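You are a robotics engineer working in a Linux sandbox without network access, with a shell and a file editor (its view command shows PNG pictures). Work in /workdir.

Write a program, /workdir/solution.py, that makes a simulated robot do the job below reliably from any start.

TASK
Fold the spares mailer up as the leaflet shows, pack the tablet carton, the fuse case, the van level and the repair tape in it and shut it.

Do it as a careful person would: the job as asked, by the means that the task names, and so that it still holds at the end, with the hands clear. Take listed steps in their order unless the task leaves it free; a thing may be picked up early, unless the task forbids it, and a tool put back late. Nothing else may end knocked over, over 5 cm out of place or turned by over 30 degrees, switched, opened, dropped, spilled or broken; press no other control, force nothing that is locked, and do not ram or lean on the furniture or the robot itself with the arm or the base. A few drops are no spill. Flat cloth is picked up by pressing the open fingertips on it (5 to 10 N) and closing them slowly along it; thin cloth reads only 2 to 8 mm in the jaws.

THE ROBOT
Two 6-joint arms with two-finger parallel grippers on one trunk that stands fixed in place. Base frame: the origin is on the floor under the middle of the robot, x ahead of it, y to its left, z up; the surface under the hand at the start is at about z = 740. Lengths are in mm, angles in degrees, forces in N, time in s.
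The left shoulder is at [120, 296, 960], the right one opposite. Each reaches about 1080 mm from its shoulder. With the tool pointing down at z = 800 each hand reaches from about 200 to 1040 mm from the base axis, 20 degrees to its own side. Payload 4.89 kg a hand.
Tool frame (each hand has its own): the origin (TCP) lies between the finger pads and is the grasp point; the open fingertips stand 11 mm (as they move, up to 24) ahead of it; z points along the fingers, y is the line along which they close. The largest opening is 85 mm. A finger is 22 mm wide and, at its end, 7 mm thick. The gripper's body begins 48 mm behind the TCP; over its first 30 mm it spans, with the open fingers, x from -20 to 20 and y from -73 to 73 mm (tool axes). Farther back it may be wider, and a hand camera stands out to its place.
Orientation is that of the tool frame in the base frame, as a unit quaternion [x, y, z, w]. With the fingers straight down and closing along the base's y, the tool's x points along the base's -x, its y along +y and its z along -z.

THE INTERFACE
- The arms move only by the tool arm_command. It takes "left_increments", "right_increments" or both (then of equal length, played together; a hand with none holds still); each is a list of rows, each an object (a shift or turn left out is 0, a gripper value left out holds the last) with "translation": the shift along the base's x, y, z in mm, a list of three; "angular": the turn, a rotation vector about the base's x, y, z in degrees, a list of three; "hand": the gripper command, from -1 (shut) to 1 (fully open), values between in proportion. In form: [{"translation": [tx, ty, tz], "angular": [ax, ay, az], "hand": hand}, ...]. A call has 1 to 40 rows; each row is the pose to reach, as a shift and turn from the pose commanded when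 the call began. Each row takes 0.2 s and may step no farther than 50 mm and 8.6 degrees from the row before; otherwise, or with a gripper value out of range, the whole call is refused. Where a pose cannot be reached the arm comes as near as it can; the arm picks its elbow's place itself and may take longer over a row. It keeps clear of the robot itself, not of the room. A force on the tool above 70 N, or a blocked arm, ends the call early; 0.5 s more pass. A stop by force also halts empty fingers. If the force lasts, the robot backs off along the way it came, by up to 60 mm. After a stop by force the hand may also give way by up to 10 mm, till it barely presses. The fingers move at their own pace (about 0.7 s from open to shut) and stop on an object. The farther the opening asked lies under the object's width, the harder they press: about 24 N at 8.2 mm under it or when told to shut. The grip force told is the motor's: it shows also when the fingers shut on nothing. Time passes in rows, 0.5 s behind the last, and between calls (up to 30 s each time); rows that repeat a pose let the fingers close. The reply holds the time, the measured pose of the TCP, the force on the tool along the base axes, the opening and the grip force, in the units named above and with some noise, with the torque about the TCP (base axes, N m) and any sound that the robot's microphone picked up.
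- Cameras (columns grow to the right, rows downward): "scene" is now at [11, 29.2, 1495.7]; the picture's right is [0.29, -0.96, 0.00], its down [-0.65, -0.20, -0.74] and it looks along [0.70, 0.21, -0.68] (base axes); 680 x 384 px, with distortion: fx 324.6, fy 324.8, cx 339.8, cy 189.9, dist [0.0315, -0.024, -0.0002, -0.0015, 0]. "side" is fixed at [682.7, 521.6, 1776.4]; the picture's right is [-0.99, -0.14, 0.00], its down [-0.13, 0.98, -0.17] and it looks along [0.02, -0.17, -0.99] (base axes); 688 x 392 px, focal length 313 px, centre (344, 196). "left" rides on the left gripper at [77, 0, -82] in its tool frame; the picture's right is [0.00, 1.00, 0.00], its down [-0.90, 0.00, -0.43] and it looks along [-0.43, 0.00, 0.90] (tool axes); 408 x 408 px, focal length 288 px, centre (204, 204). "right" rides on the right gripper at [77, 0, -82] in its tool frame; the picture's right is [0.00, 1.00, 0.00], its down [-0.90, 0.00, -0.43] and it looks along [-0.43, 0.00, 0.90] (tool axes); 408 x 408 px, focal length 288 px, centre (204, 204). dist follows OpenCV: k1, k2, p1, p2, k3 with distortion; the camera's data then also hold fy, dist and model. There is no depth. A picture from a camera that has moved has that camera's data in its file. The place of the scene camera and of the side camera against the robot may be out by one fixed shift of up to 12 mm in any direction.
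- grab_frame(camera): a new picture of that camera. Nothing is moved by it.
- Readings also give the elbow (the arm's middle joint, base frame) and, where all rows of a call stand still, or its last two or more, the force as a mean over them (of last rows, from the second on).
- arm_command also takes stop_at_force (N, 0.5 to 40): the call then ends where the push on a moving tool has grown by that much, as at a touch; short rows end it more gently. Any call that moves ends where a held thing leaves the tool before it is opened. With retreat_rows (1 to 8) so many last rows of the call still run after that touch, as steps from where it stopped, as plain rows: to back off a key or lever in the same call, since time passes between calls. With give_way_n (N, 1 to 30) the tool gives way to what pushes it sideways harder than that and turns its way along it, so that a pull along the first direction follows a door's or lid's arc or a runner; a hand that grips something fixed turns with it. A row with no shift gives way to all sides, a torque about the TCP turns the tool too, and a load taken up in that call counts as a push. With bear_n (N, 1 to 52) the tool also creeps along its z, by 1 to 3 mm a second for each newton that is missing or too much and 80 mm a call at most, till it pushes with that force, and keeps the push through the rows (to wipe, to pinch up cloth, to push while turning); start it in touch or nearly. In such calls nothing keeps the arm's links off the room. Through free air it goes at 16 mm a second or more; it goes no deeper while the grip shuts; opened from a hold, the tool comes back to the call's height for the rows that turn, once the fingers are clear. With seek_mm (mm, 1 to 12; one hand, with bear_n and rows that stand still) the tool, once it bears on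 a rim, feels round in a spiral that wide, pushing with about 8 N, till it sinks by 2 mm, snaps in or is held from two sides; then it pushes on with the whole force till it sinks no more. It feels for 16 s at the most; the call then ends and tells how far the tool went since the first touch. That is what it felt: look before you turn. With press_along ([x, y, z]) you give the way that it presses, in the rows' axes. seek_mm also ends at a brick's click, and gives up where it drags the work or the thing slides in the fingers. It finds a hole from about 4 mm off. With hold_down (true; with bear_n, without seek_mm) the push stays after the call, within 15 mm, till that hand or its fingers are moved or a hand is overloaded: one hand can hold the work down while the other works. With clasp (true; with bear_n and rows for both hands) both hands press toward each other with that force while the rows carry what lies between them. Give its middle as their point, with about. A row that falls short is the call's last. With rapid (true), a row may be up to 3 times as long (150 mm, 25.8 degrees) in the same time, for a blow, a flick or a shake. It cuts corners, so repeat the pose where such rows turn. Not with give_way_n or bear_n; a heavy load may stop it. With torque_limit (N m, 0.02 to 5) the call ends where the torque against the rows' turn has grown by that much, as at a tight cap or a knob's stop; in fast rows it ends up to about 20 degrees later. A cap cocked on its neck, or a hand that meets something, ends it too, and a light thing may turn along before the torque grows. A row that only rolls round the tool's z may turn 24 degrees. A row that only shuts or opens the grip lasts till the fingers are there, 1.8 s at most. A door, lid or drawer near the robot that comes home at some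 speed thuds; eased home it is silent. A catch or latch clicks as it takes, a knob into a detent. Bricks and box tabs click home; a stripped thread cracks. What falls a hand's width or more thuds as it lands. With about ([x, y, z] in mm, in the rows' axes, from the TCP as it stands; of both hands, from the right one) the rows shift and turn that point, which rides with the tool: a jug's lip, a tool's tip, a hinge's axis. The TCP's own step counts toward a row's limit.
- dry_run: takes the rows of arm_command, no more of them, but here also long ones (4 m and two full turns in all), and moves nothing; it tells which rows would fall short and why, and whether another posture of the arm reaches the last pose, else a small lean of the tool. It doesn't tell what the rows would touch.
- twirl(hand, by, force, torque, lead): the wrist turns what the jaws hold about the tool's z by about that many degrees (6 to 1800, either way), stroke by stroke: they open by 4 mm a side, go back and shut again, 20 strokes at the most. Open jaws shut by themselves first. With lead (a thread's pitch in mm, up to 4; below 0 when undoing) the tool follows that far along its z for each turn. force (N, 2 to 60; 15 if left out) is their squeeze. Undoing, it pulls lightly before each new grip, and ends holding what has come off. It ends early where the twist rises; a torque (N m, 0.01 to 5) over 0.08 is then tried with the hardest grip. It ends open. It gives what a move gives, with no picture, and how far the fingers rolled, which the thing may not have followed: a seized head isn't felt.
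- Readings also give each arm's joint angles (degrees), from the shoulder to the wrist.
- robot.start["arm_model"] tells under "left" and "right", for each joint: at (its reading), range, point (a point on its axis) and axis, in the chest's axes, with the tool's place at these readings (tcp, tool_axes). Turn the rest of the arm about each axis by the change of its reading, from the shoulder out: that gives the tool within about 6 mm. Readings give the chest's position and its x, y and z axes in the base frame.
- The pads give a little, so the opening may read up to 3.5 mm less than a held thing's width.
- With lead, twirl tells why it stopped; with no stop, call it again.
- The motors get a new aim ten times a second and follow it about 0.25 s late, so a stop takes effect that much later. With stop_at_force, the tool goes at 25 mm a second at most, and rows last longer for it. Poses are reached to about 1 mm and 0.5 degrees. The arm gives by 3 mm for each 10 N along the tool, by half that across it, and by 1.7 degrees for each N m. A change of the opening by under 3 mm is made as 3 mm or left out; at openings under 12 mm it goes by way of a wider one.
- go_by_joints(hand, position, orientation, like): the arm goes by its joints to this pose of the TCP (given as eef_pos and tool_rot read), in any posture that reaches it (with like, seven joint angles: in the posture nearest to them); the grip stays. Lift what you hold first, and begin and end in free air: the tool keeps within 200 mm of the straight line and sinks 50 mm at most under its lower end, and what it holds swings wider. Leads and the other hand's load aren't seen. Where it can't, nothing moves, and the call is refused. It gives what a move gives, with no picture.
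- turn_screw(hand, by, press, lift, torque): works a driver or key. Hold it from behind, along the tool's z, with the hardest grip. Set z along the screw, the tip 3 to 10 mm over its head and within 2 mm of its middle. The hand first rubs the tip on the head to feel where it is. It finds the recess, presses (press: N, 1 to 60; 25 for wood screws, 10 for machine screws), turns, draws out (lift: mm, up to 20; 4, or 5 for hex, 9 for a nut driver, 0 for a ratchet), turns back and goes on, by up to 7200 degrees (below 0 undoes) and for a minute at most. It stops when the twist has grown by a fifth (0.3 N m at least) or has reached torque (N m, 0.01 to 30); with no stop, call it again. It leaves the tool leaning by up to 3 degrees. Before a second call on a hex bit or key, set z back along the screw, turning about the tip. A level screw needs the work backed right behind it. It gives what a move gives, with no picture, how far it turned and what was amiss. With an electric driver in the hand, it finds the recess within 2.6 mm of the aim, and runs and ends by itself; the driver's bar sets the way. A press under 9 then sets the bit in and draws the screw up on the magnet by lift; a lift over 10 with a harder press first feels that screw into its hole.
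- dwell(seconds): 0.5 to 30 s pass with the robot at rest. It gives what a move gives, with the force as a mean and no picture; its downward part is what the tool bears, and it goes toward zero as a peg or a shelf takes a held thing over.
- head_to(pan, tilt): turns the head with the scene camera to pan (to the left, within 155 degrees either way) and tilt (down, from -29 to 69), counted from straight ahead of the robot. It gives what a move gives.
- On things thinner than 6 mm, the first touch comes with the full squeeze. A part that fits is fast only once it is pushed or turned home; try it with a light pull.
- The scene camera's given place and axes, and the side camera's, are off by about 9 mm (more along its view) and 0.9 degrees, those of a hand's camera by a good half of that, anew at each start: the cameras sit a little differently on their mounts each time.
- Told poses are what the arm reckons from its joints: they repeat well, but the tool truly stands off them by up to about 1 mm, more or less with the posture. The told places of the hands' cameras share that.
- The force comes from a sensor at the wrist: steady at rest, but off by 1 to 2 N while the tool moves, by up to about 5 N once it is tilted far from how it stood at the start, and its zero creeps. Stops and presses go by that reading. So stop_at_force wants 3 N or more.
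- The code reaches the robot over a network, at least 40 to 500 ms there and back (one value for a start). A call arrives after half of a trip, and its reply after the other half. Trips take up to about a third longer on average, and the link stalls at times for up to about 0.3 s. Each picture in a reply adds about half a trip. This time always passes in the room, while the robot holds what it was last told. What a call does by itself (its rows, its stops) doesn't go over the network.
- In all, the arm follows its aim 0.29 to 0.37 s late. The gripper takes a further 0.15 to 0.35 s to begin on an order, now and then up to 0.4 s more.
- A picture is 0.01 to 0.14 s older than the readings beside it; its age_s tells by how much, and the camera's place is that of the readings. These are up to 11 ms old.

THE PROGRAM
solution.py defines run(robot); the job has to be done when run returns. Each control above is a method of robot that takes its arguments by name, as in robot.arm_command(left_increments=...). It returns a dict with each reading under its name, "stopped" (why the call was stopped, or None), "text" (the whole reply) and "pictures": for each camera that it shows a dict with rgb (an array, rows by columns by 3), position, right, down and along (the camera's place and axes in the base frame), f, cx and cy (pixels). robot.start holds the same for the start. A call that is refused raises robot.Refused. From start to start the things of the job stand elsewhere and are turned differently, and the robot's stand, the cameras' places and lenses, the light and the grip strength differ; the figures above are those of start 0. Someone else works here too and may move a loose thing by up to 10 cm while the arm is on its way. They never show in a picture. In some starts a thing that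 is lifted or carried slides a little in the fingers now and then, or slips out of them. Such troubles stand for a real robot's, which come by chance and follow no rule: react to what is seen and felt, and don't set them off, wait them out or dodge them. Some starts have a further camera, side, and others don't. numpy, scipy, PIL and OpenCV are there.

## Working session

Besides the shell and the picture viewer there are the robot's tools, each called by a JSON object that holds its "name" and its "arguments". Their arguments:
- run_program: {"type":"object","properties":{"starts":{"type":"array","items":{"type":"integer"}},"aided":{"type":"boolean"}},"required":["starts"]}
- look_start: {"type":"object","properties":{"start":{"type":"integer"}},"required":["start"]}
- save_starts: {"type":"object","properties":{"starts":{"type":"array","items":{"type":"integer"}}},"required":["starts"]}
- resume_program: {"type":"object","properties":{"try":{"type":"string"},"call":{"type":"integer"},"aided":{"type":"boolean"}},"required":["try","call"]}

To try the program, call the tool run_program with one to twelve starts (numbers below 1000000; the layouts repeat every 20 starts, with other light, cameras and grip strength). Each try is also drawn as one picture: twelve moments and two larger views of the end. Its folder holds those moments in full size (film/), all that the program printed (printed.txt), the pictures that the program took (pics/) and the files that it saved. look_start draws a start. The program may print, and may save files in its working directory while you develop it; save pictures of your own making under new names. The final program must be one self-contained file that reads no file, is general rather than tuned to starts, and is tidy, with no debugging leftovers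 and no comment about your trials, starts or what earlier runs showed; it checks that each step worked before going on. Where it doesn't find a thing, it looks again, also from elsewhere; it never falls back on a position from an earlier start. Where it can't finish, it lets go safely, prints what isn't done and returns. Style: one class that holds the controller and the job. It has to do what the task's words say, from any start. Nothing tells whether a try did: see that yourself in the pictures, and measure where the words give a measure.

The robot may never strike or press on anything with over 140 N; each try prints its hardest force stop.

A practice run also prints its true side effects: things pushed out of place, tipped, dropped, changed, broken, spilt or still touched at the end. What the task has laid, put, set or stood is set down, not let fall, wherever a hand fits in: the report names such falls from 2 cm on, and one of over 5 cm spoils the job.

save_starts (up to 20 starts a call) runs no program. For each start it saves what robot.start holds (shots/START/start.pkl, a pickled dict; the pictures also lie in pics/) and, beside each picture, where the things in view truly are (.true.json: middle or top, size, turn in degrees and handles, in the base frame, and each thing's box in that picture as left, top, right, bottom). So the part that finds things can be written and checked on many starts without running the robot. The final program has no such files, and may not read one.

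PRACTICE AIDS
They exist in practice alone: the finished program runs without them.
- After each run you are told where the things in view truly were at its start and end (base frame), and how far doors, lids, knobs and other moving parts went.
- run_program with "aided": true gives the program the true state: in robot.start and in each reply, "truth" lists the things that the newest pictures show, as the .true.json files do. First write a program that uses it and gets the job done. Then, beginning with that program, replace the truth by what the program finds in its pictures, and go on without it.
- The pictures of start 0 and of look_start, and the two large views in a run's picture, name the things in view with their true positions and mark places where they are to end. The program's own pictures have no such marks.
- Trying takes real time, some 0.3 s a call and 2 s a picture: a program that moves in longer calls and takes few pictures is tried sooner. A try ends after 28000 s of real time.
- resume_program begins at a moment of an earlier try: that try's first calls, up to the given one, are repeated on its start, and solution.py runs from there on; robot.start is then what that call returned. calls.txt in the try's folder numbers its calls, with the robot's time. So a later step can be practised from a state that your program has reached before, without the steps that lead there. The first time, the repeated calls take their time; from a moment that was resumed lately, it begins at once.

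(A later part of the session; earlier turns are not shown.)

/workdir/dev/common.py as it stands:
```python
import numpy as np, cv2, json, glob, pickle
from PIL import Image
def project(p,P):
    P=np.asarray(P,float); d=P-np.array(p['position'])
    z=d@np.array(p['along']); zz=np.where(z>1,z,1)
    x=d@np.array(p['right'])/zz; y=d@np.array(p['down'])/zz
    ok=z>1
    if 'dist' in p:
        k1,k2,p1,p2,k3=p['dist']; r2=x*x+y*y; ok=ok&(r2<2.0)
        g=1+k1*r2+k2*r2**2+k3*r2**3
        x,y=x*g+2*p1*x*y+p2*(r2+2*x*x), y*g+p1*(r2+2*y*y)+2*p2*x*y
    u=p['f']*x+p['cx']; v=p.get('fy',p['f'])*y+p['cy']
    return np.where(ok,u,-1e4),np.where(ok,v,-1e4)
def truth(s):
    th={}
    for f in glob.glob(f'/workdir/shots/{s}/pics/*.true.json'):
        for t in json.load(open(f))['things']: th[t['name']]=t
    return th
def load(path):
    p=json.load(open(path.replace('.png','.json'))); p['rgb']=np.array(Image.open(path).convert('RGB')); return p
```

View /tmp/m.png

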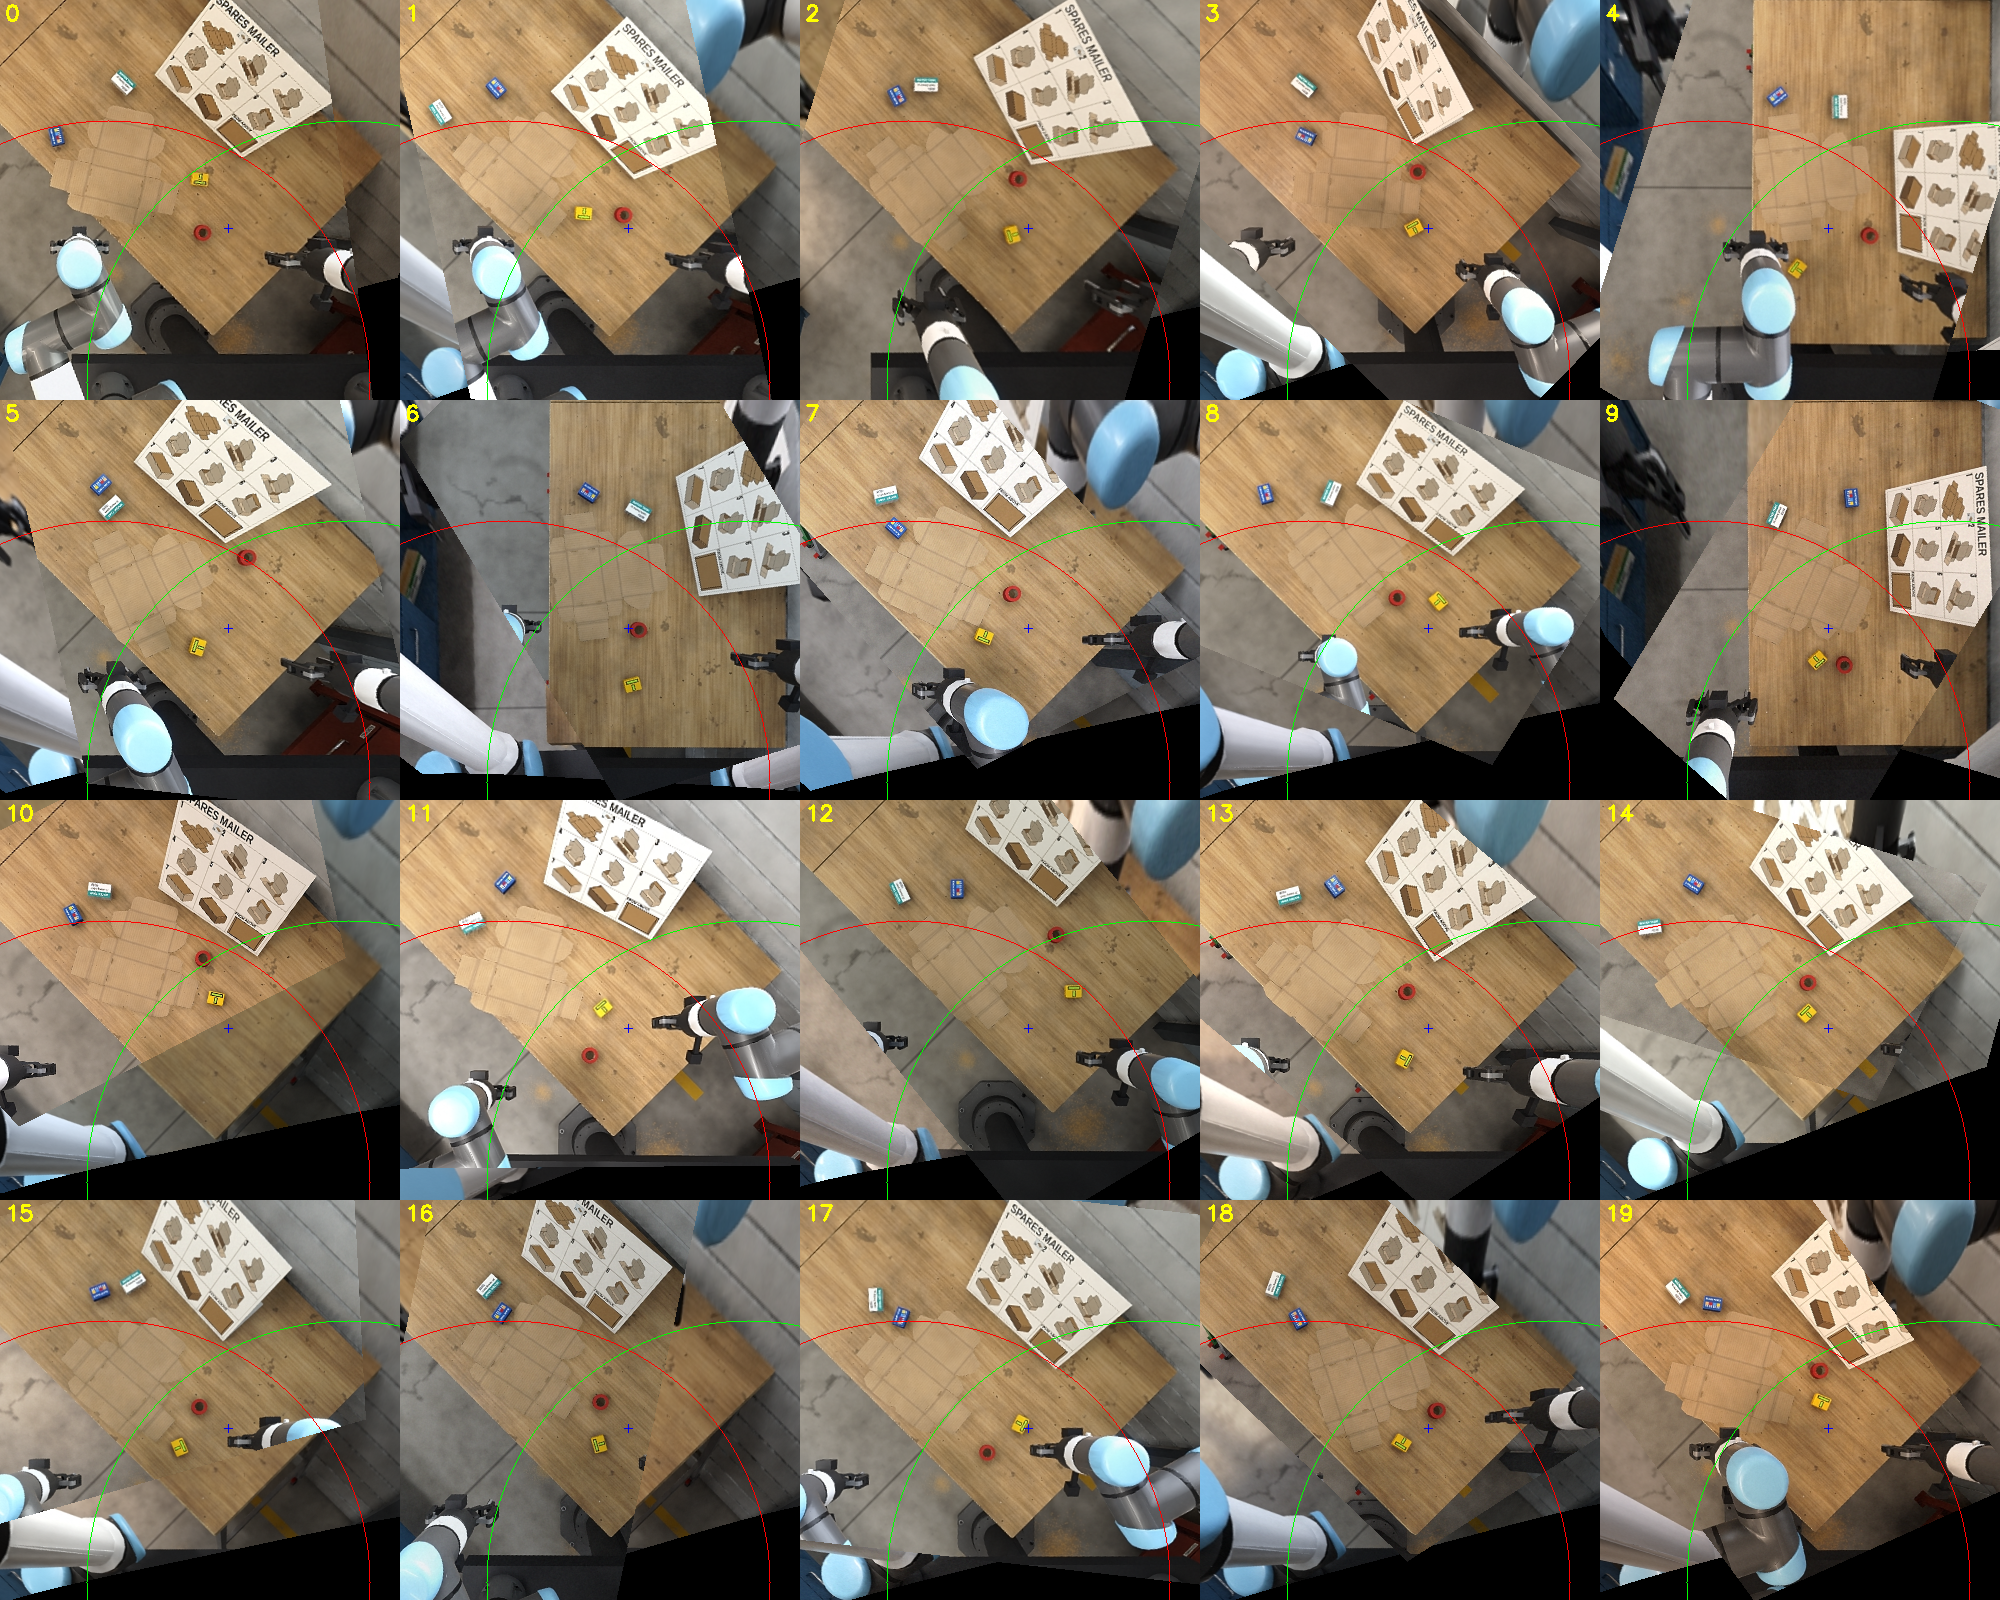

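```bash
cd /workdir; grep -n "dict_keys" runs/002_start4/printed.txt | tail -1 | cut -c1-900; cat > dev/base.py <<'E'
import numpy as np, json, cv2
from scipy.spatial.transform import Rotation as Rot, Slerp
from PIL import Image
A=lambda *v: np.array(v[0] if len(v)==1 else v,float)
def unit(v):
    v=A(v); return v/np.linalg.norm(v)
def rz(a): return Rot.from_euler('z',a,degrees=True).as_matrix()
def rot(axis,a): return Rot.from_rotvec(unit(axis)*np.radians(a)).as_matrix()
def frame(z,x):
    z=unit(z); x=A(x); x=unit(x-z*(x@z)); return np.array([x,np.cross(z,x),z]).T
CAM=np.array([[0,1,0],[-0.9026,0,-0.4305],[-0.4305,0,0.9026]]).T
class Base:
    def __init__(s,robot):
        s.r=robot; s.o=robot.start; s.cmd={}; s.grip={}; s.n=0; s.tr={}
        s.note(s.o)
        for h in ('left','right'):
            s.sync(h); s.grip[h]=min(85,s.o[h+'_grip_width'])
    def note(s,o):
        if 'left_eef_pos' in o: s.o=o
        for t in o.get('truth',[]) or []: s.tr[t['name'].replace('spares mailer ','')]=t
        return o
    def pose(s,h): return A(s.o[h+'_eef_pos']),Rot.from_quat(s.o[h+'_tool_rot']).as_matrix()
    def sync(s,h): s.cmd[h]=s.pose(h)
    def force(s,h): return A(s.o[h+'_wrist_force'])
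    def rows(s,h,path,step,turn):
        p0,R0=s.cmd[h]; g0=s.grip[h]; out=[]
        for w in path:
            p,R=A(w[0]),w[1]; g=w[2] if len(w)>2 and w[2] is not None else g0
            rv=Rot.from_matrix(R@R0.T).as_rotvec()
            n=max(1,int(np.ceil(max(np.linalg.norm(p-p0)/step,np.degrees(np.linalg.norm(rv))/turn)-1e-6)))
            for i in range(1,n+1):
                t=i/n; out.append((p0+(p-p0)*t,Rot.from_rotvec(rv*t).as_matrix()@R0,g))
            p0,R0,g0=p,R,g
        return out
    def move(s,left=None,right=None,step=40,turn=8,**kw):
        rows={h:s.rows(h,p,step,turn) for h,p in (('left',left),('right',right)) if p}
        n=max(len(r) for r in rows.values())
        for r in rows.values(): r+=[r[-1]]*(n-len(r))
        for i in range(0,n,40):
            args={}
            for h,r in rows.items():
                p0,R0=s.cmd[h]
                args[h+'_increments']=[{'translation':(p-p0).round(3).tolist(),'angular':np.degrees(Rot.from_matrix(R@R0.T).as_rotvec()).round(4).tolist(),'hand':float(np.clip(g/42.5-1,-1,1))} for p,R,g in r[i:i+40]]
            o=s.note(s.r.arm_command(**args,**kw))
            for h,r in rows.items():
                p,R,g=r[i:i+40][-1]; s.cmd[h]=(p,R); s.grip[h]=g
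                if o['stopped'] or 'bear_n' in kw: s.sync(h)
            if o['stopped']:
                print('STOPPED',o['stopped']); return o
        return o
    def go(s,h,*path,**kw): return s.move(**{h:list(path)},**kw)
    def jaws(s,h,g): return s.go(h,(*s.cmd[h],g))
    def joints(s,h,p,R,**kw):
        o=s.note(s.r.go_by_joints(hand=h,position=list(map(float,p)),orientation=list(Rot.from_matrix(R).as_quat()),**kw)); s.cmd[h]=(A(p),R); return o
    def snap(s,c):
        o=s.note(s.r.grab_frame(camera=c)); return o['pictures'][c]
    def campose(s,cam,target,down):
        al=unit(A(target)-A(cam)); r=unit(np.cross(down,al)); d=np.cross(al,r)
        R=np.array([r,d,al]).T@CAM.T
        return A(cam)-R@A(77,0,-82),R
    def angles(s): return {k:round(t['now']) for k,t in s.tr.items() if 'now' in t}
E
cat > dev/e1.py <<'E'
def run(robot):
    b=Base(robot)
    D=frame((0,0,-1),(-1,0,0))
    b.go('left',((600,300,1040),D))
    m=b.tr['spares mailer']; c=A(m['centre']); M=rz(m['yaw'])
    b.go('left',((450,450,1040),D))
    for (x,y) in [(0,0),(140,0),(130,-70),(110,110),(80,220),(0,-70),(0,220)]:
        t=c+M@A(x,y,0)
        p,R=b.campose(t+A(0,0,170),t,(1,0,0))
        b.go('right',(p,R)); b.snap('right')
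    b.go('right',((560,-150,1000),D))
    b.go('left',((600,150,900),frame((0,0,-1),(0,1,0))))
    p,R=b.campose((600,-70,930),(600,150,930),(0,0,-1))
    try:
        b.joints('right',p,R)
        for g in (85,50,20,0):
            b.jaws('left',g); b.snap('right'); print(b.o['text'])
        b.go('left',((600,150,900),frame((0,0,-1),(-1,0,0))))
        b.snap('right')
    except robot.Refused as e: print(e)
E
cat dev/base.py dev/e1.py > solution.py
```

```text
129:dict_keys(['stopped', 'text', 't', 'left_eef_pos', 'left_tool_rot', 'left_wrist_force', 'left_moment', 'left_grip_width', 'left_grasp_force', 'left_joint angles', 'left_elbow', 'right_eef_pos', 'right_tool_rot', 'right_wrist_force', 'right_moment', 'right_grip_width', 'right_grasp_force', 'right_joint angles', 'right_elbow', "right joints allow a turn about the tool's z of", 'chest position', 'chest axes', 'head pan, tilt', 'truth', 'pictures']) dict_keys([]) t: 16.6
```

{"name": "run_program", "arguments": {"starts": [4], "aided": true}}

```text
start 4: the program ran to its end; ended at 30 s after 19 calls; force stops 0; side effects: none; picture: runs/003_start4/film.png
truly, at the start (base frame, mm): spares mailer middle [779.0, 151.0, 741.0], turned -173.0 degrees; tablet carton middle [1025.0, -16.0, 749.0], turned 1.0 degrees; spares mailer inside top [779.0, 147.0, 743.0], turned -173.0 degrees; fuse case middle [1059.0, 198.0, 749.0], turned 129.0 degrees; van level middle [467.0, 126.0, 748.0], turned -37.0 degrees; repair tape middle [583.0, -121.0, 749.0], turned -21.0 degrees; spares mailer right front ear middle [649.0, 220.0, 741.0], turned to -0.0 degrees (shut 90.0, open 0.0); leaflet middle [740.0, -310.0, 873.0], turned -178.0 degrees; spares mailer right lid wing middle [692.0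, -31.0, 741.0], turned to 0.0 degrees (shut 90.0, open 0.0); spares mailer front wall middle [768.0, 236.0, 741.0], turned to 0.0 degrees (shut 90.0, open 0.0); spares mailer right outer wall middle [652.0, 136.0, 741.0], turned to -0.0 degrees (shut 90.0, open 0.0); spares mailer right wall top middle [620.0, 132.0, 741.0], turned to 0.0 degrees (shut 90.0, open 0.0); spares mailer right back ear middle [670.0, 53.0, 741.0], turned to 0.0 degrees (shut 90.0, open 0.0); spares mailer right inner wall middle [588.0, 128.0, 741.0], turned to 0.0 degrees (shut 90.0, open 0.0); spares mailer tuck flap middle [810.0, -96.0, 741.0], turned to -0.0 degrees (shut 90.0, open 0.0); spares mailer lid middle [800.0, -17.0, 741.0], turned to -0.0 degrees (shut 90.0, open 0.0)
truly, at the end (base frame, mm): spares mailer middle [779.0, 151.0, 741.0], turned -173.0 degrees; tablet carton middle [1025.0, -16.0, 749.0], turned 1.0 degrees; spares mailer inside top [779.0, 147.0, 743.0], turned -173.0 degrees; fuse case middle [1059.0, 198.0, 749.0], turned 129.0 degrees; van level middle [467.0, 126.0, 748.0], turned -37.0 degrees; repair tape middle [583.0, -121.0, 749.0], turned -21.0 degrees; spares mailer right inner wall middle [588.0, 128.0, 741.0], turned to 0.0 degrees (shut 90.0, open 0.0); spares mailer right wall top middle [620.0, 132.0, 741.0], turned to 0.0 degrees (shut 90.0, open 0.0); spares mailer right outer wall middle [652.0, 136.0, 741.0], turned to -0.0 degrees (shut 90.0, open 0.0); spares mailer right front ear middle [649.0, 220.0, 741.0], turned to -0.0 degrees (shut 90.0, open 0.0); spares mailer right back ear middle [670.0, 53.0, 741.0], turned to 0.0 degrees (shut 90.0, open 0.0); spares mailer front wall middle [768.0, 236.0, 741.0], turned to 0.0 degrees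 (shut 90.0, open 0.0); spares mailer right lid wing middle [692.0, -31.0, 741.0], turned to 0.0 degrees (shut 90.0, open 0.0); spares mailer back wall middle [789.0, 66.0, 741.0], turned to -0.0 degrees (shut 90.0, open 0.0); spares mailer lid middle [800.0, -17.0, 741.0], turned to -0.0 degrees (shut 90.0, open 0.0); spares mailer left front ear middle [887.0, 250.0, 741.0], turned to -0.0 degrees (shut 90.0, open 0.0)
truly, parts that move: spares mailer right front ear turns from 90 (shut) to 0 (open) degrees: -0 at the start, -0 to -0 on the way, -0 at the end; spares mailer right lid wing turns from 90 (shut) to 0 (open) degrees: 0 at the start, 0 to 0 on the way, 0 at the end; spares mailer front wall turns from 90 (shut) to 0 (open) degrees: 0 at the start, 0 to 0 on the way, 0 at the end; spares mailer right outer wall turns from 90 (shut) to 0 (open) degrees: -0 at the start, -0 to -0 on the way, -0 at the end; spares mailer right wall top turns from 90 (shut) to 0 (open) degrees: 0 at the start, 0 to 0 on the way, 0 at the end; spares mailer right back ear turns from 90 (shut) to 0 (open) degrees: 0 at the start, 0 to 0 on the way, 0 at the end; spares mailer right inner wall turns from 90 (shut) to 0 (open) degrees: 0 at the start, 0 to 0 on the way, 0 at the end; spares mailer tuck flap turns from 90 (shut) to 0 (open) degrees: -0 at the start, -0 to -0 on the way, -0 at the end
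it found no way there; nothing moved
```

```bash
cd /workdir; cat > dev/mont.py <<'E'
import sys,glob
from PIL import Image, ImageDraw
# mont.py rundir pattern cols size [from to]
d=sorted(glob.glob(f'/workdir/runs/{sys.argv[1]}*'))[-1]
fs=sorted(glob.glob(d+'/'+sys.argv[2]+'.png'))
fs=[f for f in fs if '/000_' not in f]
cols=int(sys.argv[3]); W=int(sys.argv[4])
if len(sys.argv)>5: fs=fs[int(sys.argv[5]):int(sys.argv[6])]
ims=[Image.open(f).convert('RGB') for f in fs]
ims=[i.resize((W,int(i.height*W/i.width)),Image.LANCZOS) for i in ims]
H=max(i.height for i in ims)
M=Image.new('RGB',(W*min(cols,len(ims)),H*((len(ims)+cols-1)//cols)))
for k,(i,f) in enumerate(zip(ims,fs)):
    ImageDraw.Draw(i).text((4,4),f.split('/')[-1],fill=(255,255,0)); M.paste(i,(k%cols*W,k//cols*H))
M.save('/tmp/m.png'); print(len(fs))
E
cat > dev/ortho.py <<'E'
from common import *
import sys
fs=sorted(glob.glob('/workdir/runs/003_start4/pics/0*_right.png'))[1:]
a=np.radians(-173); c=np.array([779,151,743.])
r=0.4
X,Y=np.meshgrid(np.arange(-110,240,r),np.arange(295,-130,-r))
P=np.stack([c[0]+np.cos(a)*X-np.sin(a)*Y,c[1]+np.sin(a)*X+np.cos(a)*Y,np.full_like(X,743)],-1)
out=np.zeros(X.shape+(3,),np.uint8); best=np.full(X.shape,1e9)
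for f in fs:
    p=load(f); u,v=project(p,P)
    im=cv2.remap(p['rgb'],u.astype('f4')-.5,v.astype('f4')-.5,cv2.INTER_CUBIC)
    ok=(u>1)&(v>1)&(u<406)&(v<406)&((v<250)|(abs(u-204)<95))
    d=np.hypot(u-204,v-190); ok&=d<best; best[ok]=d[ok]; out[ok]=im[ok]
for x in range(-100,240,20):
    cv2.putText(out,str(x),(int((x+110)/r)-10,12),0,.35,(255,255,255)); 
    for y in range(-120,300,20): cv2.circle(out,(int((x+110)/r),int((295-y)/r)),1,(0,0,255),-1)
for y in range(-120,300,20): cv2.putText(out,str(y),(0,int((295-y)/r)),0,.35,(255,255,255))
Image.fromarray(out).save('/tmp/o.png')
E
cd dev; python3 ortho.py; python3 mont.py 003 'pics/*' 4 408
```

```text
7
```

View /tmp/o.png

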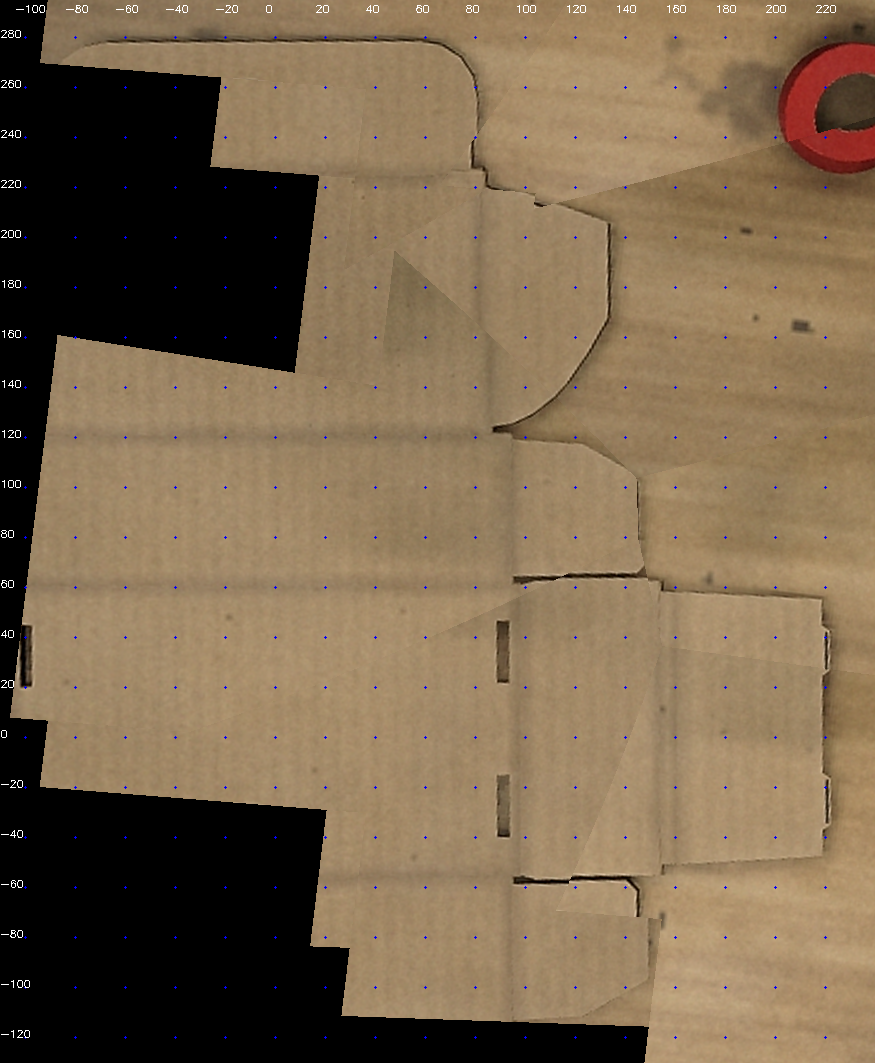

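View /tmp/m.png

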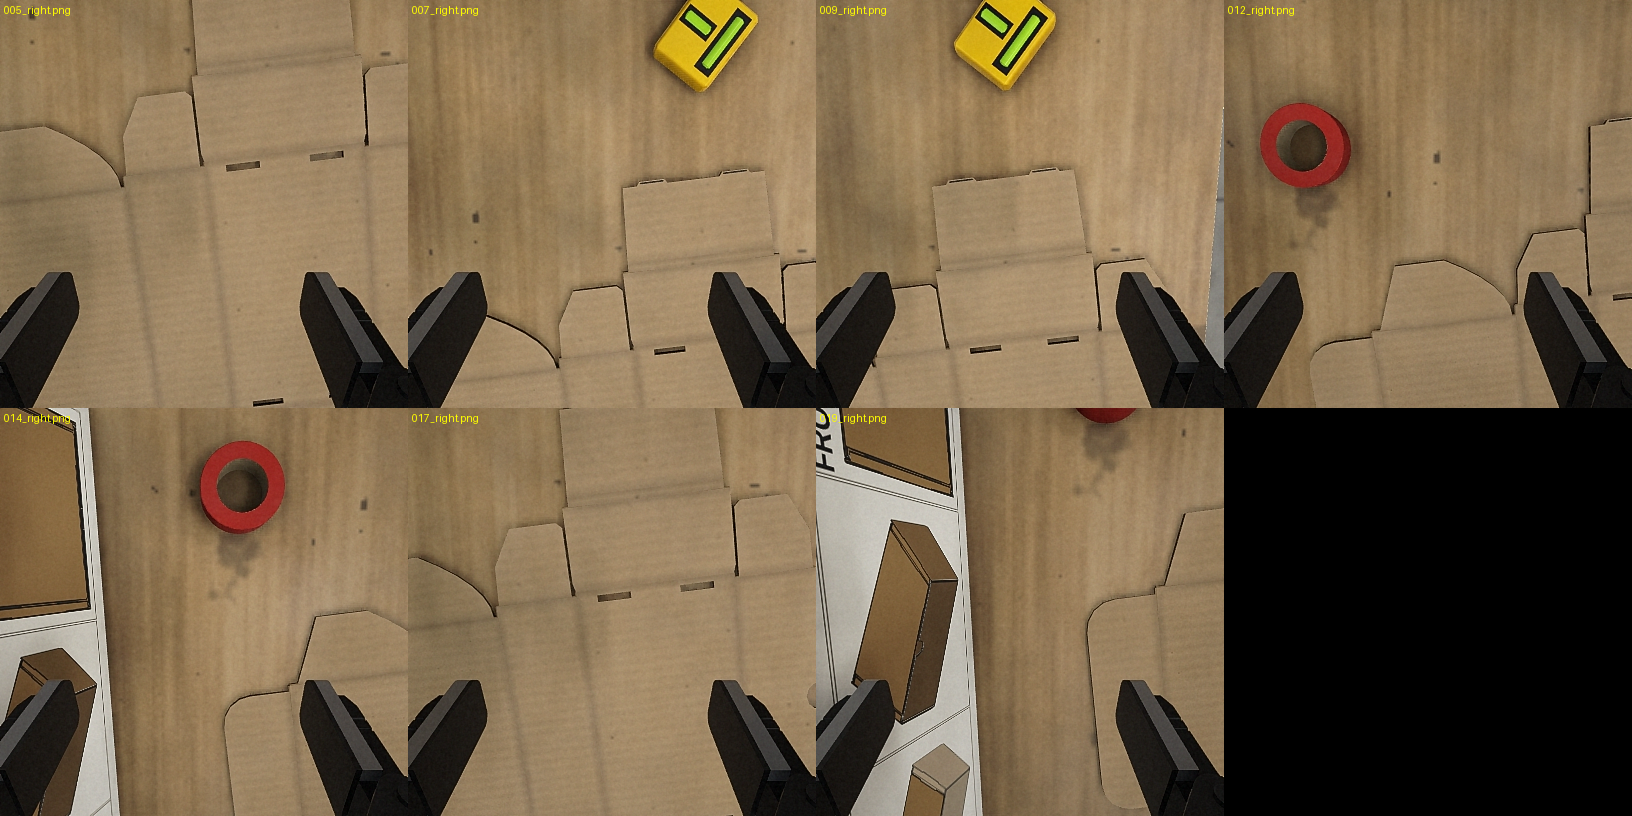

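```bash
cd /workdir; cat > dev/e2.py <<'E'
def run(robot):
    b=Base(robot)
    m=b.tr['spares mailer']; c=A(m['centre']); c[2]=740; M=rz(m['yaw'])
    W=lambda *p: c+M@A(*p)
    def P(tip,z,x,L=24):
        R=M@frame(z,x); return (W(tip)-R[:,2]*L,R)
    def rep(tag,h):
        p,R=b.pose(h); print(tag,'tip',(M.T@(p+R[:,2]*24-c)).round(1),'F',(M.T@b.force(h)).round(1),'g',b.o[h+'_grip_width'],b.o['t'])
    def ang(tag):
        b.snap('left'); print(tag,b.angles(),b.tr['spares mailer']['centre'],b.tr['spares mailer']['yaw'])
    zr=(-.5,-.35,-.8)
    b.move(left=[(*P((-30,-130,120),(0,0,-1),(1,0,0)),0)],right=[(*P((60,25,150),zr,(1,0,0)),0)])
    b.go('right',P((60,25,18),zr,(1,0,0))); rep('r','right')
    b.go('right',P((60,25,-5),zr,(1,0,0)),step=2,stop_at_force=4); rep('r touch','right')
    print(b.o['text'])
    b.go('right',b.cmd['right'],b.cmd['right'],b.cmd['right'],bear_n=15,hold_down=True,press_along=[0,0,-1]); rep('r hold','right')
    print(b.o['text'])
    b.go('left',P((-40,-130,10),(0,0,-1),(1,0,0)))
    b.go('left',P((-40,-130,-5),(0,0,-1),(1,0,0)),step=1,stop_at_force=3); rep('l touch','left')
    p,R=b.pose('left'); z0=(M.T@(p+R[:,2]*24-c))[2]
    b.go('left',P((-40,-130,z0+1.2),(0,0,-1),(1,0,0))); rep('l up','left'); ang('0')
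    b.go('left',P((-40,-115,z0+1.2),(0,0,-1),(1,0,0)),step=1,stop_at_force=3); rep('l side','left')
    p,R=b.pose('left'); t0=(M.T@(p+R[:,2]*24-c))
    for a in (5,10,20,30,45):
        r=np.radians(a)
        b.go('left',P((-40,t0[1]+58*(1-np.cos(r)),z0+1.2+58*np.sin(r)*0.9),(0,0,-1),(1,0,0)),step=3); rep(f'arc {a}','left'); ang(a)
    b.go('left',P((-40,-85,35),(0,0,-1),(1,0,0)),step=5); rep('push','left'); ang('p')
    b.go('left',P((-40,-125,15),(0,0,-1),(1,0,0)),step=5); rep('back','left'); ang('released')
    b.go('left',P((-40,-100,15),(0,0,-1),(1,0,0)),P((-40,-66,35),(0,0,-1),(1,0,0)),step=5); rep('push','left'); ang('p')
    b.go('left',P((-40,-125,15),(0,0,-1),(1,0,0)),step=5); rep('back','left'); ang('released')
    robot.dwell(seconds=20); ang('20 s later'); rep('r','right')
E
cat dev/base.py dev/e2.py > solution.py
```

```text
(no output)
```

{"name": "run_program", "arguments": {"starts": [4], "aided": true}}

```text
start 4: the program ran to its end; ended at 67 s after 29 calls; force stops 0; side effects: spares is still touched; picture: runs/004_start4/film.png
truly, at the start (base frame, mm): spares mailer middle [779.0, 151.0, 741.0], turned -173.0 degrees; tablet carton middle [1025.0, -16.0, 749.0], turned 1.0 degrees; spares mailer inside top [779.0, 147.0, 743.0], turned -173.0 degrees; fuse case middle [1059.0, 198.0, 749.0], turned 129.0 degrees; van level middle [467.0, 126.0, 748.0], turned -37.0 degrees; repair tape middle [583.0, -121.0, 749.0], turned -21.0 degrees; spares mailer right front ear middle [649.0, 220.0, 741.0], turned to -0.0 degrees (shut 90.0, open 0.0); leaflet middle [740.0, -310.0, 873.0], turned -178.0 degrees; spares mailer right lid wing middle [692.0, -31.0, 741.0], turned to 0.0 degrees (shut 90.0, open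 0.0); spares mailer front wall middle [768.0, 236.0, 741.0], turned to 0.0 degrees (shut 90.0, open 0.0); spares mailer right outer wall middle [652.0, 136.0, 741.0], turned to -0.0 degrees (shut 90.0, open 0.0); spares mailer right wall top middle [620.0, 132.0, 741.0], turned to 0.0 degrees (shut 90.0, open 0.0); spares mailer right back ear middle [670.0, 53.0, 741.0], turned to 0.0 degrees (shut 90.0, open 0.0); spares mailer right inner wall middle [588.0, 128.0, 741.0], turned to 0.0 degrees (shut 90.0, open 0.0); spares mailer tuck flap middle [810.0, -96.0, 741.0], turned to -0.0 degrees (shut 90.0, open 0.0); spares mailer lid middle [800.0, -17.0, 741.0], turned to -0.0 degrees (shut 90.0, open 0.0)
truly, at the end (base frame, mm): spares mailer middle [779.0, 152.0, 741.0], turned -173.0 degrees; tablet carton middle [1025.0, -16.0, 749.0], turned 1.0 degrees; spares mailer inside top [779.0, 148.0, 743.0], turned -173.0 degrees; fuse case middle [1059.0, 198.0, 749.0], turned 129.0 degrees; van level middle [467.0, 126.0, 748.0], turned -37.0 degrees; repair tape middle [583.0, -121.0, 749.0], turned -21.0 degrees; spares mailer front wall middle [768.0, 236.0, 742.0], turned to 0.0 degrees (shut 90.0, open 0.0); spares mailer right outer wall middle [652.0, 136.0, 742.0], turned to 0.0 degrees (shut 90.0, open 0.0); spares mailer right back ear middle [670.0, 53.0, 742.0], turned to 0.0 degrees (shut 90.0, open 0.0); spares mailer back wall middle [789.0, 67.0, 741.0], turned to 0.0 degrees (shut 90.0, open 0.0); spares mailer left front ear middle [887.0, 250.0, 742.0], turned to -0.0 degrees (shut 90.0, open 0.0); spares mailer right wall top middle [620.0, 132.0, 742.0], turned to -0.0 degrees (shut 90.0, open 0.0); spares mailer right inner wall middle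 [589.0, 128.0, 742.0], turned to -0.0 degrees (shut 90.0, open 0.0); spares mailer right front ear middle [650.0, 220.0, 742.0], turned to 0.0 degrees (shut 90.0, open 0.0); spares mailer right lid wing middle [692.0, -31.0, 741.0], turned to 0.0 degrees (shut 90.0, open 0.0); spares mailer lid middle [800.0, -17.0, 742.0], turned to -0.0 degrees (shut 90.0, open 0.0)
truly, parts that move: spares mailer right front ear turns from 90 (shut) to 0 (open) degrees: -0 at the start, -0 to -0 on the way, 0 at the end; spares mailer right lid wing turns from 90 (shut) to 0 (open) degrees: 0 at the start, 0 to 0 on the way, 0 at the end; spares mailer front wall turns from 90 (shut) to 0 (open) degrees: 0 at the start, 0 to 0 on the way, 0 at the end; spares mailer right outer wall turns from 90 (shut) to 0 (open) degrees: -0 at the start, -0 to -0 on the way, 0 at the end; spares mailer right wall top turns from 90 (shut) to 0 (open) degrees: 0 at the start, 0 to 0 on the way, -0 at the end; spares mailer right back ear turns from 90 (shut) to 0 (open) degrees: 0 at the start, 0 to 0 on the way, 0 at the end; spares mailer right inner wall turns from 90 (shut) to 0 (open) degrees: 0 at the start, 0 to 0 on the way, -0 at the end; spares mailer tuck flap turns from 90 (shut) to 0 (open) degrees: -0 at the start, -0 to -0 on the way, -0 at the end
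ight outer wall': 0, 'right wall top': 0, 'right back ear': 0, 'right inner wall': 0, 'tuck flap': 0, 'lid': 0, 'left front ear': 0, 'back wall': 0, 'left outer wall': 0} [779.0, 151.0, 741.0] -173.0
arc 30 tip [ -39.5 -112.2   25.5] F [-0.4 -0.8 -0.1] g 0.0 27.5
30 {'right front ear': 0, 'right lid wing': 0, 'front wall': 0, 'right outer wall': 0, 'right wall top': 0, 'right back ear': 0, 'right inner wall': 0, 'tuck flap': 0, 'lid': 0, 'left front ear': 0, 'back wall': 0, 'left outer wall': 0} [779.0, 151.0, 741.0] -173.0
arc 45 tip [ -39.4 -102.9   35.9] F [-0.7 -0.1 -0.2] g 0.0 30.1
45 {'right front ear': 0, 'right lid wing': 0, 'front wall': 0, 'right outer wall': 0, 'right wall top': 0, 'right back ear': 0, 'right inner wall': 0, 'tuck flap': 0, 'lid': 0, 'left front ear': 0, 'back wall': 0, 'left outer wall': 0} [779.0, 151.0, 741.0] -173.0
push tip [-39.9 -86.   33.3] F [-0.6 -0.  -0.4] g 0.0 32.5
p {'right front ear': 0, 'right lid wing': 0, 'front wall': 0, 'right outer wall': 0, 'right wall top': 0, 'right back ear': 0, 'right inner wall': 0, 'tuck flap': 0, 'lid': 0, 'left front ear': 0, 'back wall': 0, 'left outer wall': 0} [779.0, 151.0, 741.0] -173.0
back tip [ -39.4 -125.8   13.2] F [-0.3 -0.4  0.4] g 0.0 36.0
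released {'right front ear': 0, 'right lid wing': 0, 'front wall': 0, 'right outer wall': 0, 'right wall top': 0, 'right back ear': 0, 'right inner wall': 0, 'tuck flap': 0, 'lid': 0, 'left front ear': 0, 'back wall': 0, 'left outer wall': 0} [779.0, 152.0, 741.0] -173.0
push tip [-39.4 -66.7  33.1] F [ 0.1 -0.4  0.7] g 0.0 40.3
p {'right front ear': 0, 'right lid wing': 0, 'front wall': 0, 'right outer wall': 0, 'right wall top': 0, 'right back ear': 0, 'right inner wall': 0, 'tuck flap': 0, 'lid': 0, 'left front ear': 0, 'back wall': 0, 'left outer wall': 0} [779.0, 152.0, 741.0] -173.0
back tip [ -39.6 -125.7   13.4] F [0.1 0.3 0.6] g 0.0 44.5
released {'right front ear': 0, 'right lid wing': 0, 'front wall': 0, 'right outer wall': 0, 'right wall top': 0, 'right back ear': 0, 'right inner wall': 0, 'tuck flap': 0, 'lid': 0, 'left front ear': 0, 'back wall': 0, 'left outer wall': 0} [779.0, 152.0, 741.0] -173.0
20 s later {'right front ear': 0, 'right lid wing': 0, 'front wall': 0, 'right outer wall': 0, 'right wall top': 0, 'right back ear': 0, 'right inner wall': 0, 'tuck flap': 0, 'lid': 0, 'left front ear': 0, 'back wall': 0, 'left outer wall': 0} [779.0, 152.0, 741.0] -173.0
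r tip [59.8 25.   8.2] F [ 2.2  1.6 14.5] g 0.0 44.5
```

```bash
cd /workdir; grep -v "right front ear\|joint\|chest\|elbow\|head" runs/004_start4/printed.txt | cut -c1-300; python3 dev/mont.py 004 'pics/*' 4 408 0 4
```

```text
r tip [59.9 25.4 18.3] F [ 1.   0.6 -1.1] g 0.0 4.4
STOPPED stopped in row 8 (right hand): the force on the tool changed by as much as was asked; the commanded pose now lies on the row's line, as far along as the tool got
r touch tip [59.7 25.1  9.5] F [0.2 0.3 0. ] g 0.0 6.9
t: 6.9
left_eef_pos: [792.9, 283.4, 883.6]
left_tool_rot: [-0.06, 0.998, 0.0, 0.001]
left_wrist_force: [0.3, 0.2, 0.1]
left_moment: [-0.03, 0.05, 0.01]
left_grip_width: 0.0
left_grasp_force: 27.5
right_eef_pos: [712.0, 109.0, 768.5]
right_tool_rot: [-0.005, 0.947, 0.215, 0.239]
right_wrist_force: [-0.2, -0.3, 0.0]
right_moment: [0.16, -0.2, -0.01]
right_grip_width: 0.0
right_grasp_force: 27.2
stopped in row 8 (right hand): the force on the tool changed by as much as was asked; the commanded pose now lies on the row's line, as far along as the tool got
r hold tip [59.8 25.1  8.1] F [ 3.1  2.  16.1] g 0.0 8.6
t: 8.6
left_eef_pos: [792.5, 283.3, 883.9]
left_tool_rot: [-0.06, 0.998, 0.0, 0.001]
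left_wrist_force: [0.2, 0.4, 0.3]
left_mean force: [0.2, 0.28, 0.12]
left_moment: [-0.05, 0.03, 0.0]
left_grip_width: 0.0
left_grasp_force: 27.4
right_eef_pos: [711.7, 108.8, 767.0]
right_tool_rot: [-0.005, 0.945, 0.218, 0.243]
right_wrist_force: [-2.8, -2.4, 16.1]
right_mean force: [-2.56, -2.3, 12.24]
right_still pressing with: 15
right_moment: [0.27, -0.17, 0.02]
right_grip_width: 0.0
right_grasp_force: 26.5
STOPPED stopped in row 14 (left hand): the force on the tool changed by as much as was asked; the commanded pose now lies on the row's line, as far along as the tool got
l touch tip [ -39.5 -129.4   -0.2] F [-0.6 -0.5 -0.1] g 0.0 13.8
l up tip [ -40.4 -130.3    0.4] F [-0.3 -0.4  0.1] g 0.0 15.1
STOPPED stopped in row 13 (left hand): the force on the tool changed by as much as was asked; the commanded pose now lies on the row's line, as far along as the tool got
l side tip [ -40.6 -119.3    2.3] F [-0.8 -0.4  2.6] g 0.0 19.1
arc 5 tip [ -39.6 -120.1    4.3] F [-0.2 -0.1  0.5] g 0.0 20.6
arc 10 tip [ -39.4 -118.8    8.4] F [-0.2 -0.6  0.2] g 0.0 22.7
arc 20 tip [ -39.4 -116.4   17.3] F [-0.2 -0.5 -0.4] g 0.0 25.1
arc 30 tip [ -39.5 -112.2   25.5] F [-0.4 -0.8 -0.1] g 0.0 27.5
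arc 45 tip [ -39.4 -102.9   35.9] F [-0.7 -0.1 -0.2] g 0.0 30.1
push tip [-39.9 -86.   33.3] F [-0.6 -0.  -0.4] g 0.0 32.5
back tip [ -39.4 -125.8   13.2] F [-0.3 -0.4  0.4] g 0.0 36.0
push tip [-39.4 -66.7  33.1] F [ 0.1 -0.4  0.7] g 0.0 40.3
back tip [ -39.6 -125.7   13.4] F [0.1 0.3 0.6] g 0.0 44.5
r tip [59.8 25.   8.2] F [ 2.2  1.6 14.5] g 0.0 44.5
4
```

View /tmp/m.png

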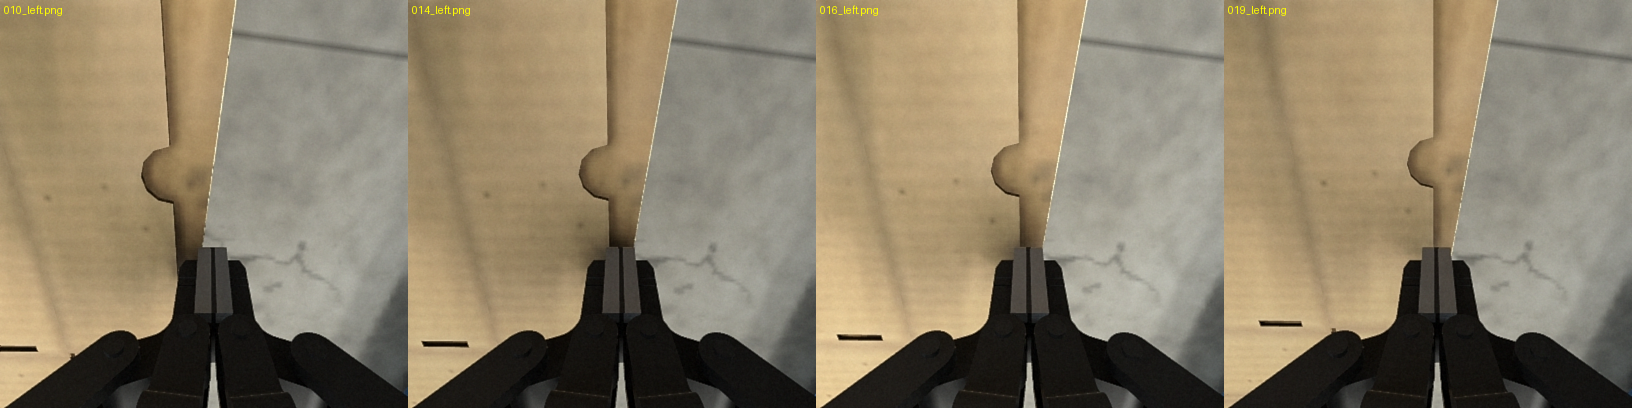

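View /workdir/runs/004_start4/film.png

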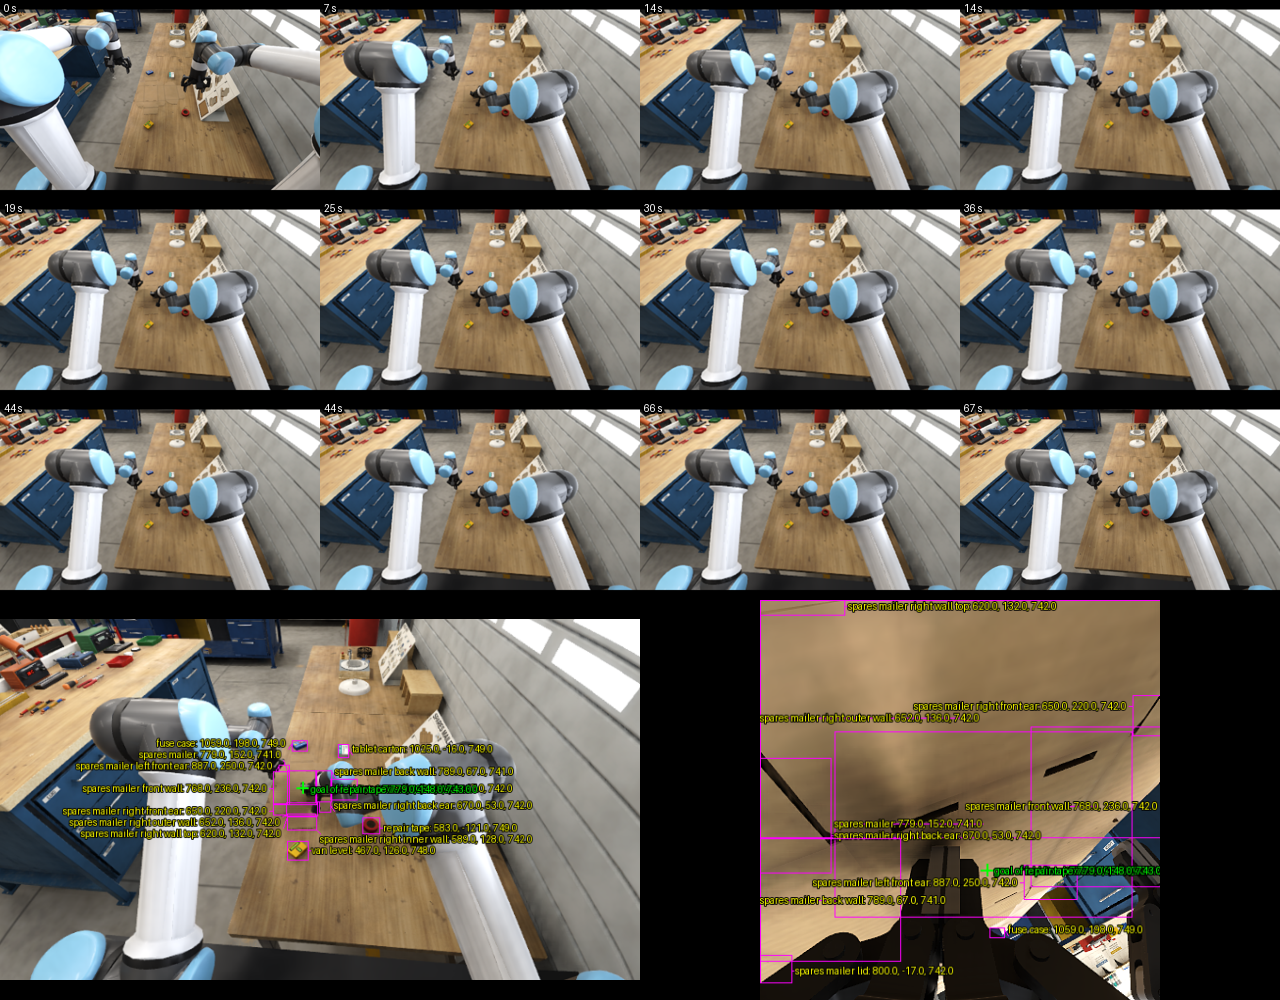

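```bash
cd /workdir; cat > dev/e2.py <<'E'
def run(robot):
    b=Base(robot)
    m=b.tr['spares mailer']; c=A(m['centre']); c[2]=740; M=rz(m['yaw'])
    W=lambda *p: c+M@A(*p)
    def P(tip,z,x,L=24):
        R=M@frame(z,x); return (W(tip)-R[:,2]*L,R)
    def rep(tag,h):
        p,R=b.pose(h); t=b.tr; print(tag,'tip',(M.T@(p+R[:,2]*24-c)).round(1),'F',(M.T@b.force(h)).round(1),'fw',t['front wall']['now'],t['spares mailer']['centre'])
    def ang(tag):
        b.snap('left'); print(tag,{k:v for k,v in b.angles().items() if v})
    zr=(-.5,-.35,-.8)
    b.move(left=[(*P((50,-130,120),(0,0,-1),(1,0,0)),0)],right=[(*P((60,35,150),zr,(1,0,0)),0)])
    b.go('right',P((60,35,18),zr,(1,0,0))); rep('r','right')
    b.go('right',b.cmd['right'],b.cmd['right'],b.cmd['right'],b.cmd['right'],b.cmd['right'],b.cmd['right'],b.cmd['right'],bear_n=15,hold_down=True,press_along=[0,0,-1]); rep('r hold','right')
    L=lambda x,y,z:P((x,y,z),(0,0,-1),(1,0,0))
    b.go('left',L(30,-90,6))
    for z in (4,3,2,1,0): b.go('left',L(30,-90,z)); rep(f'on card {z}','left')
    b.go('left',L(30,-90,8),L(30,-128,8))
    for z in (2,1,0,-1,-2,-0.5): b.go('left',L(30,-128,z)); rep(f'on table {z}','left')
    for y in (-124,-123,-122,-121,-120,-119): b.go('left',L(30,y,-0.5)); rep(f'side {y}','left')
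    ang('')
    for z in (0.5,1.5,3,5,8): b.go('left',L(30,-119,z)); rep(f'up {z}','left')
    ang('')
E
cat dev/base.py dev/e2.py > solution.py
```

```text
(no output)
```

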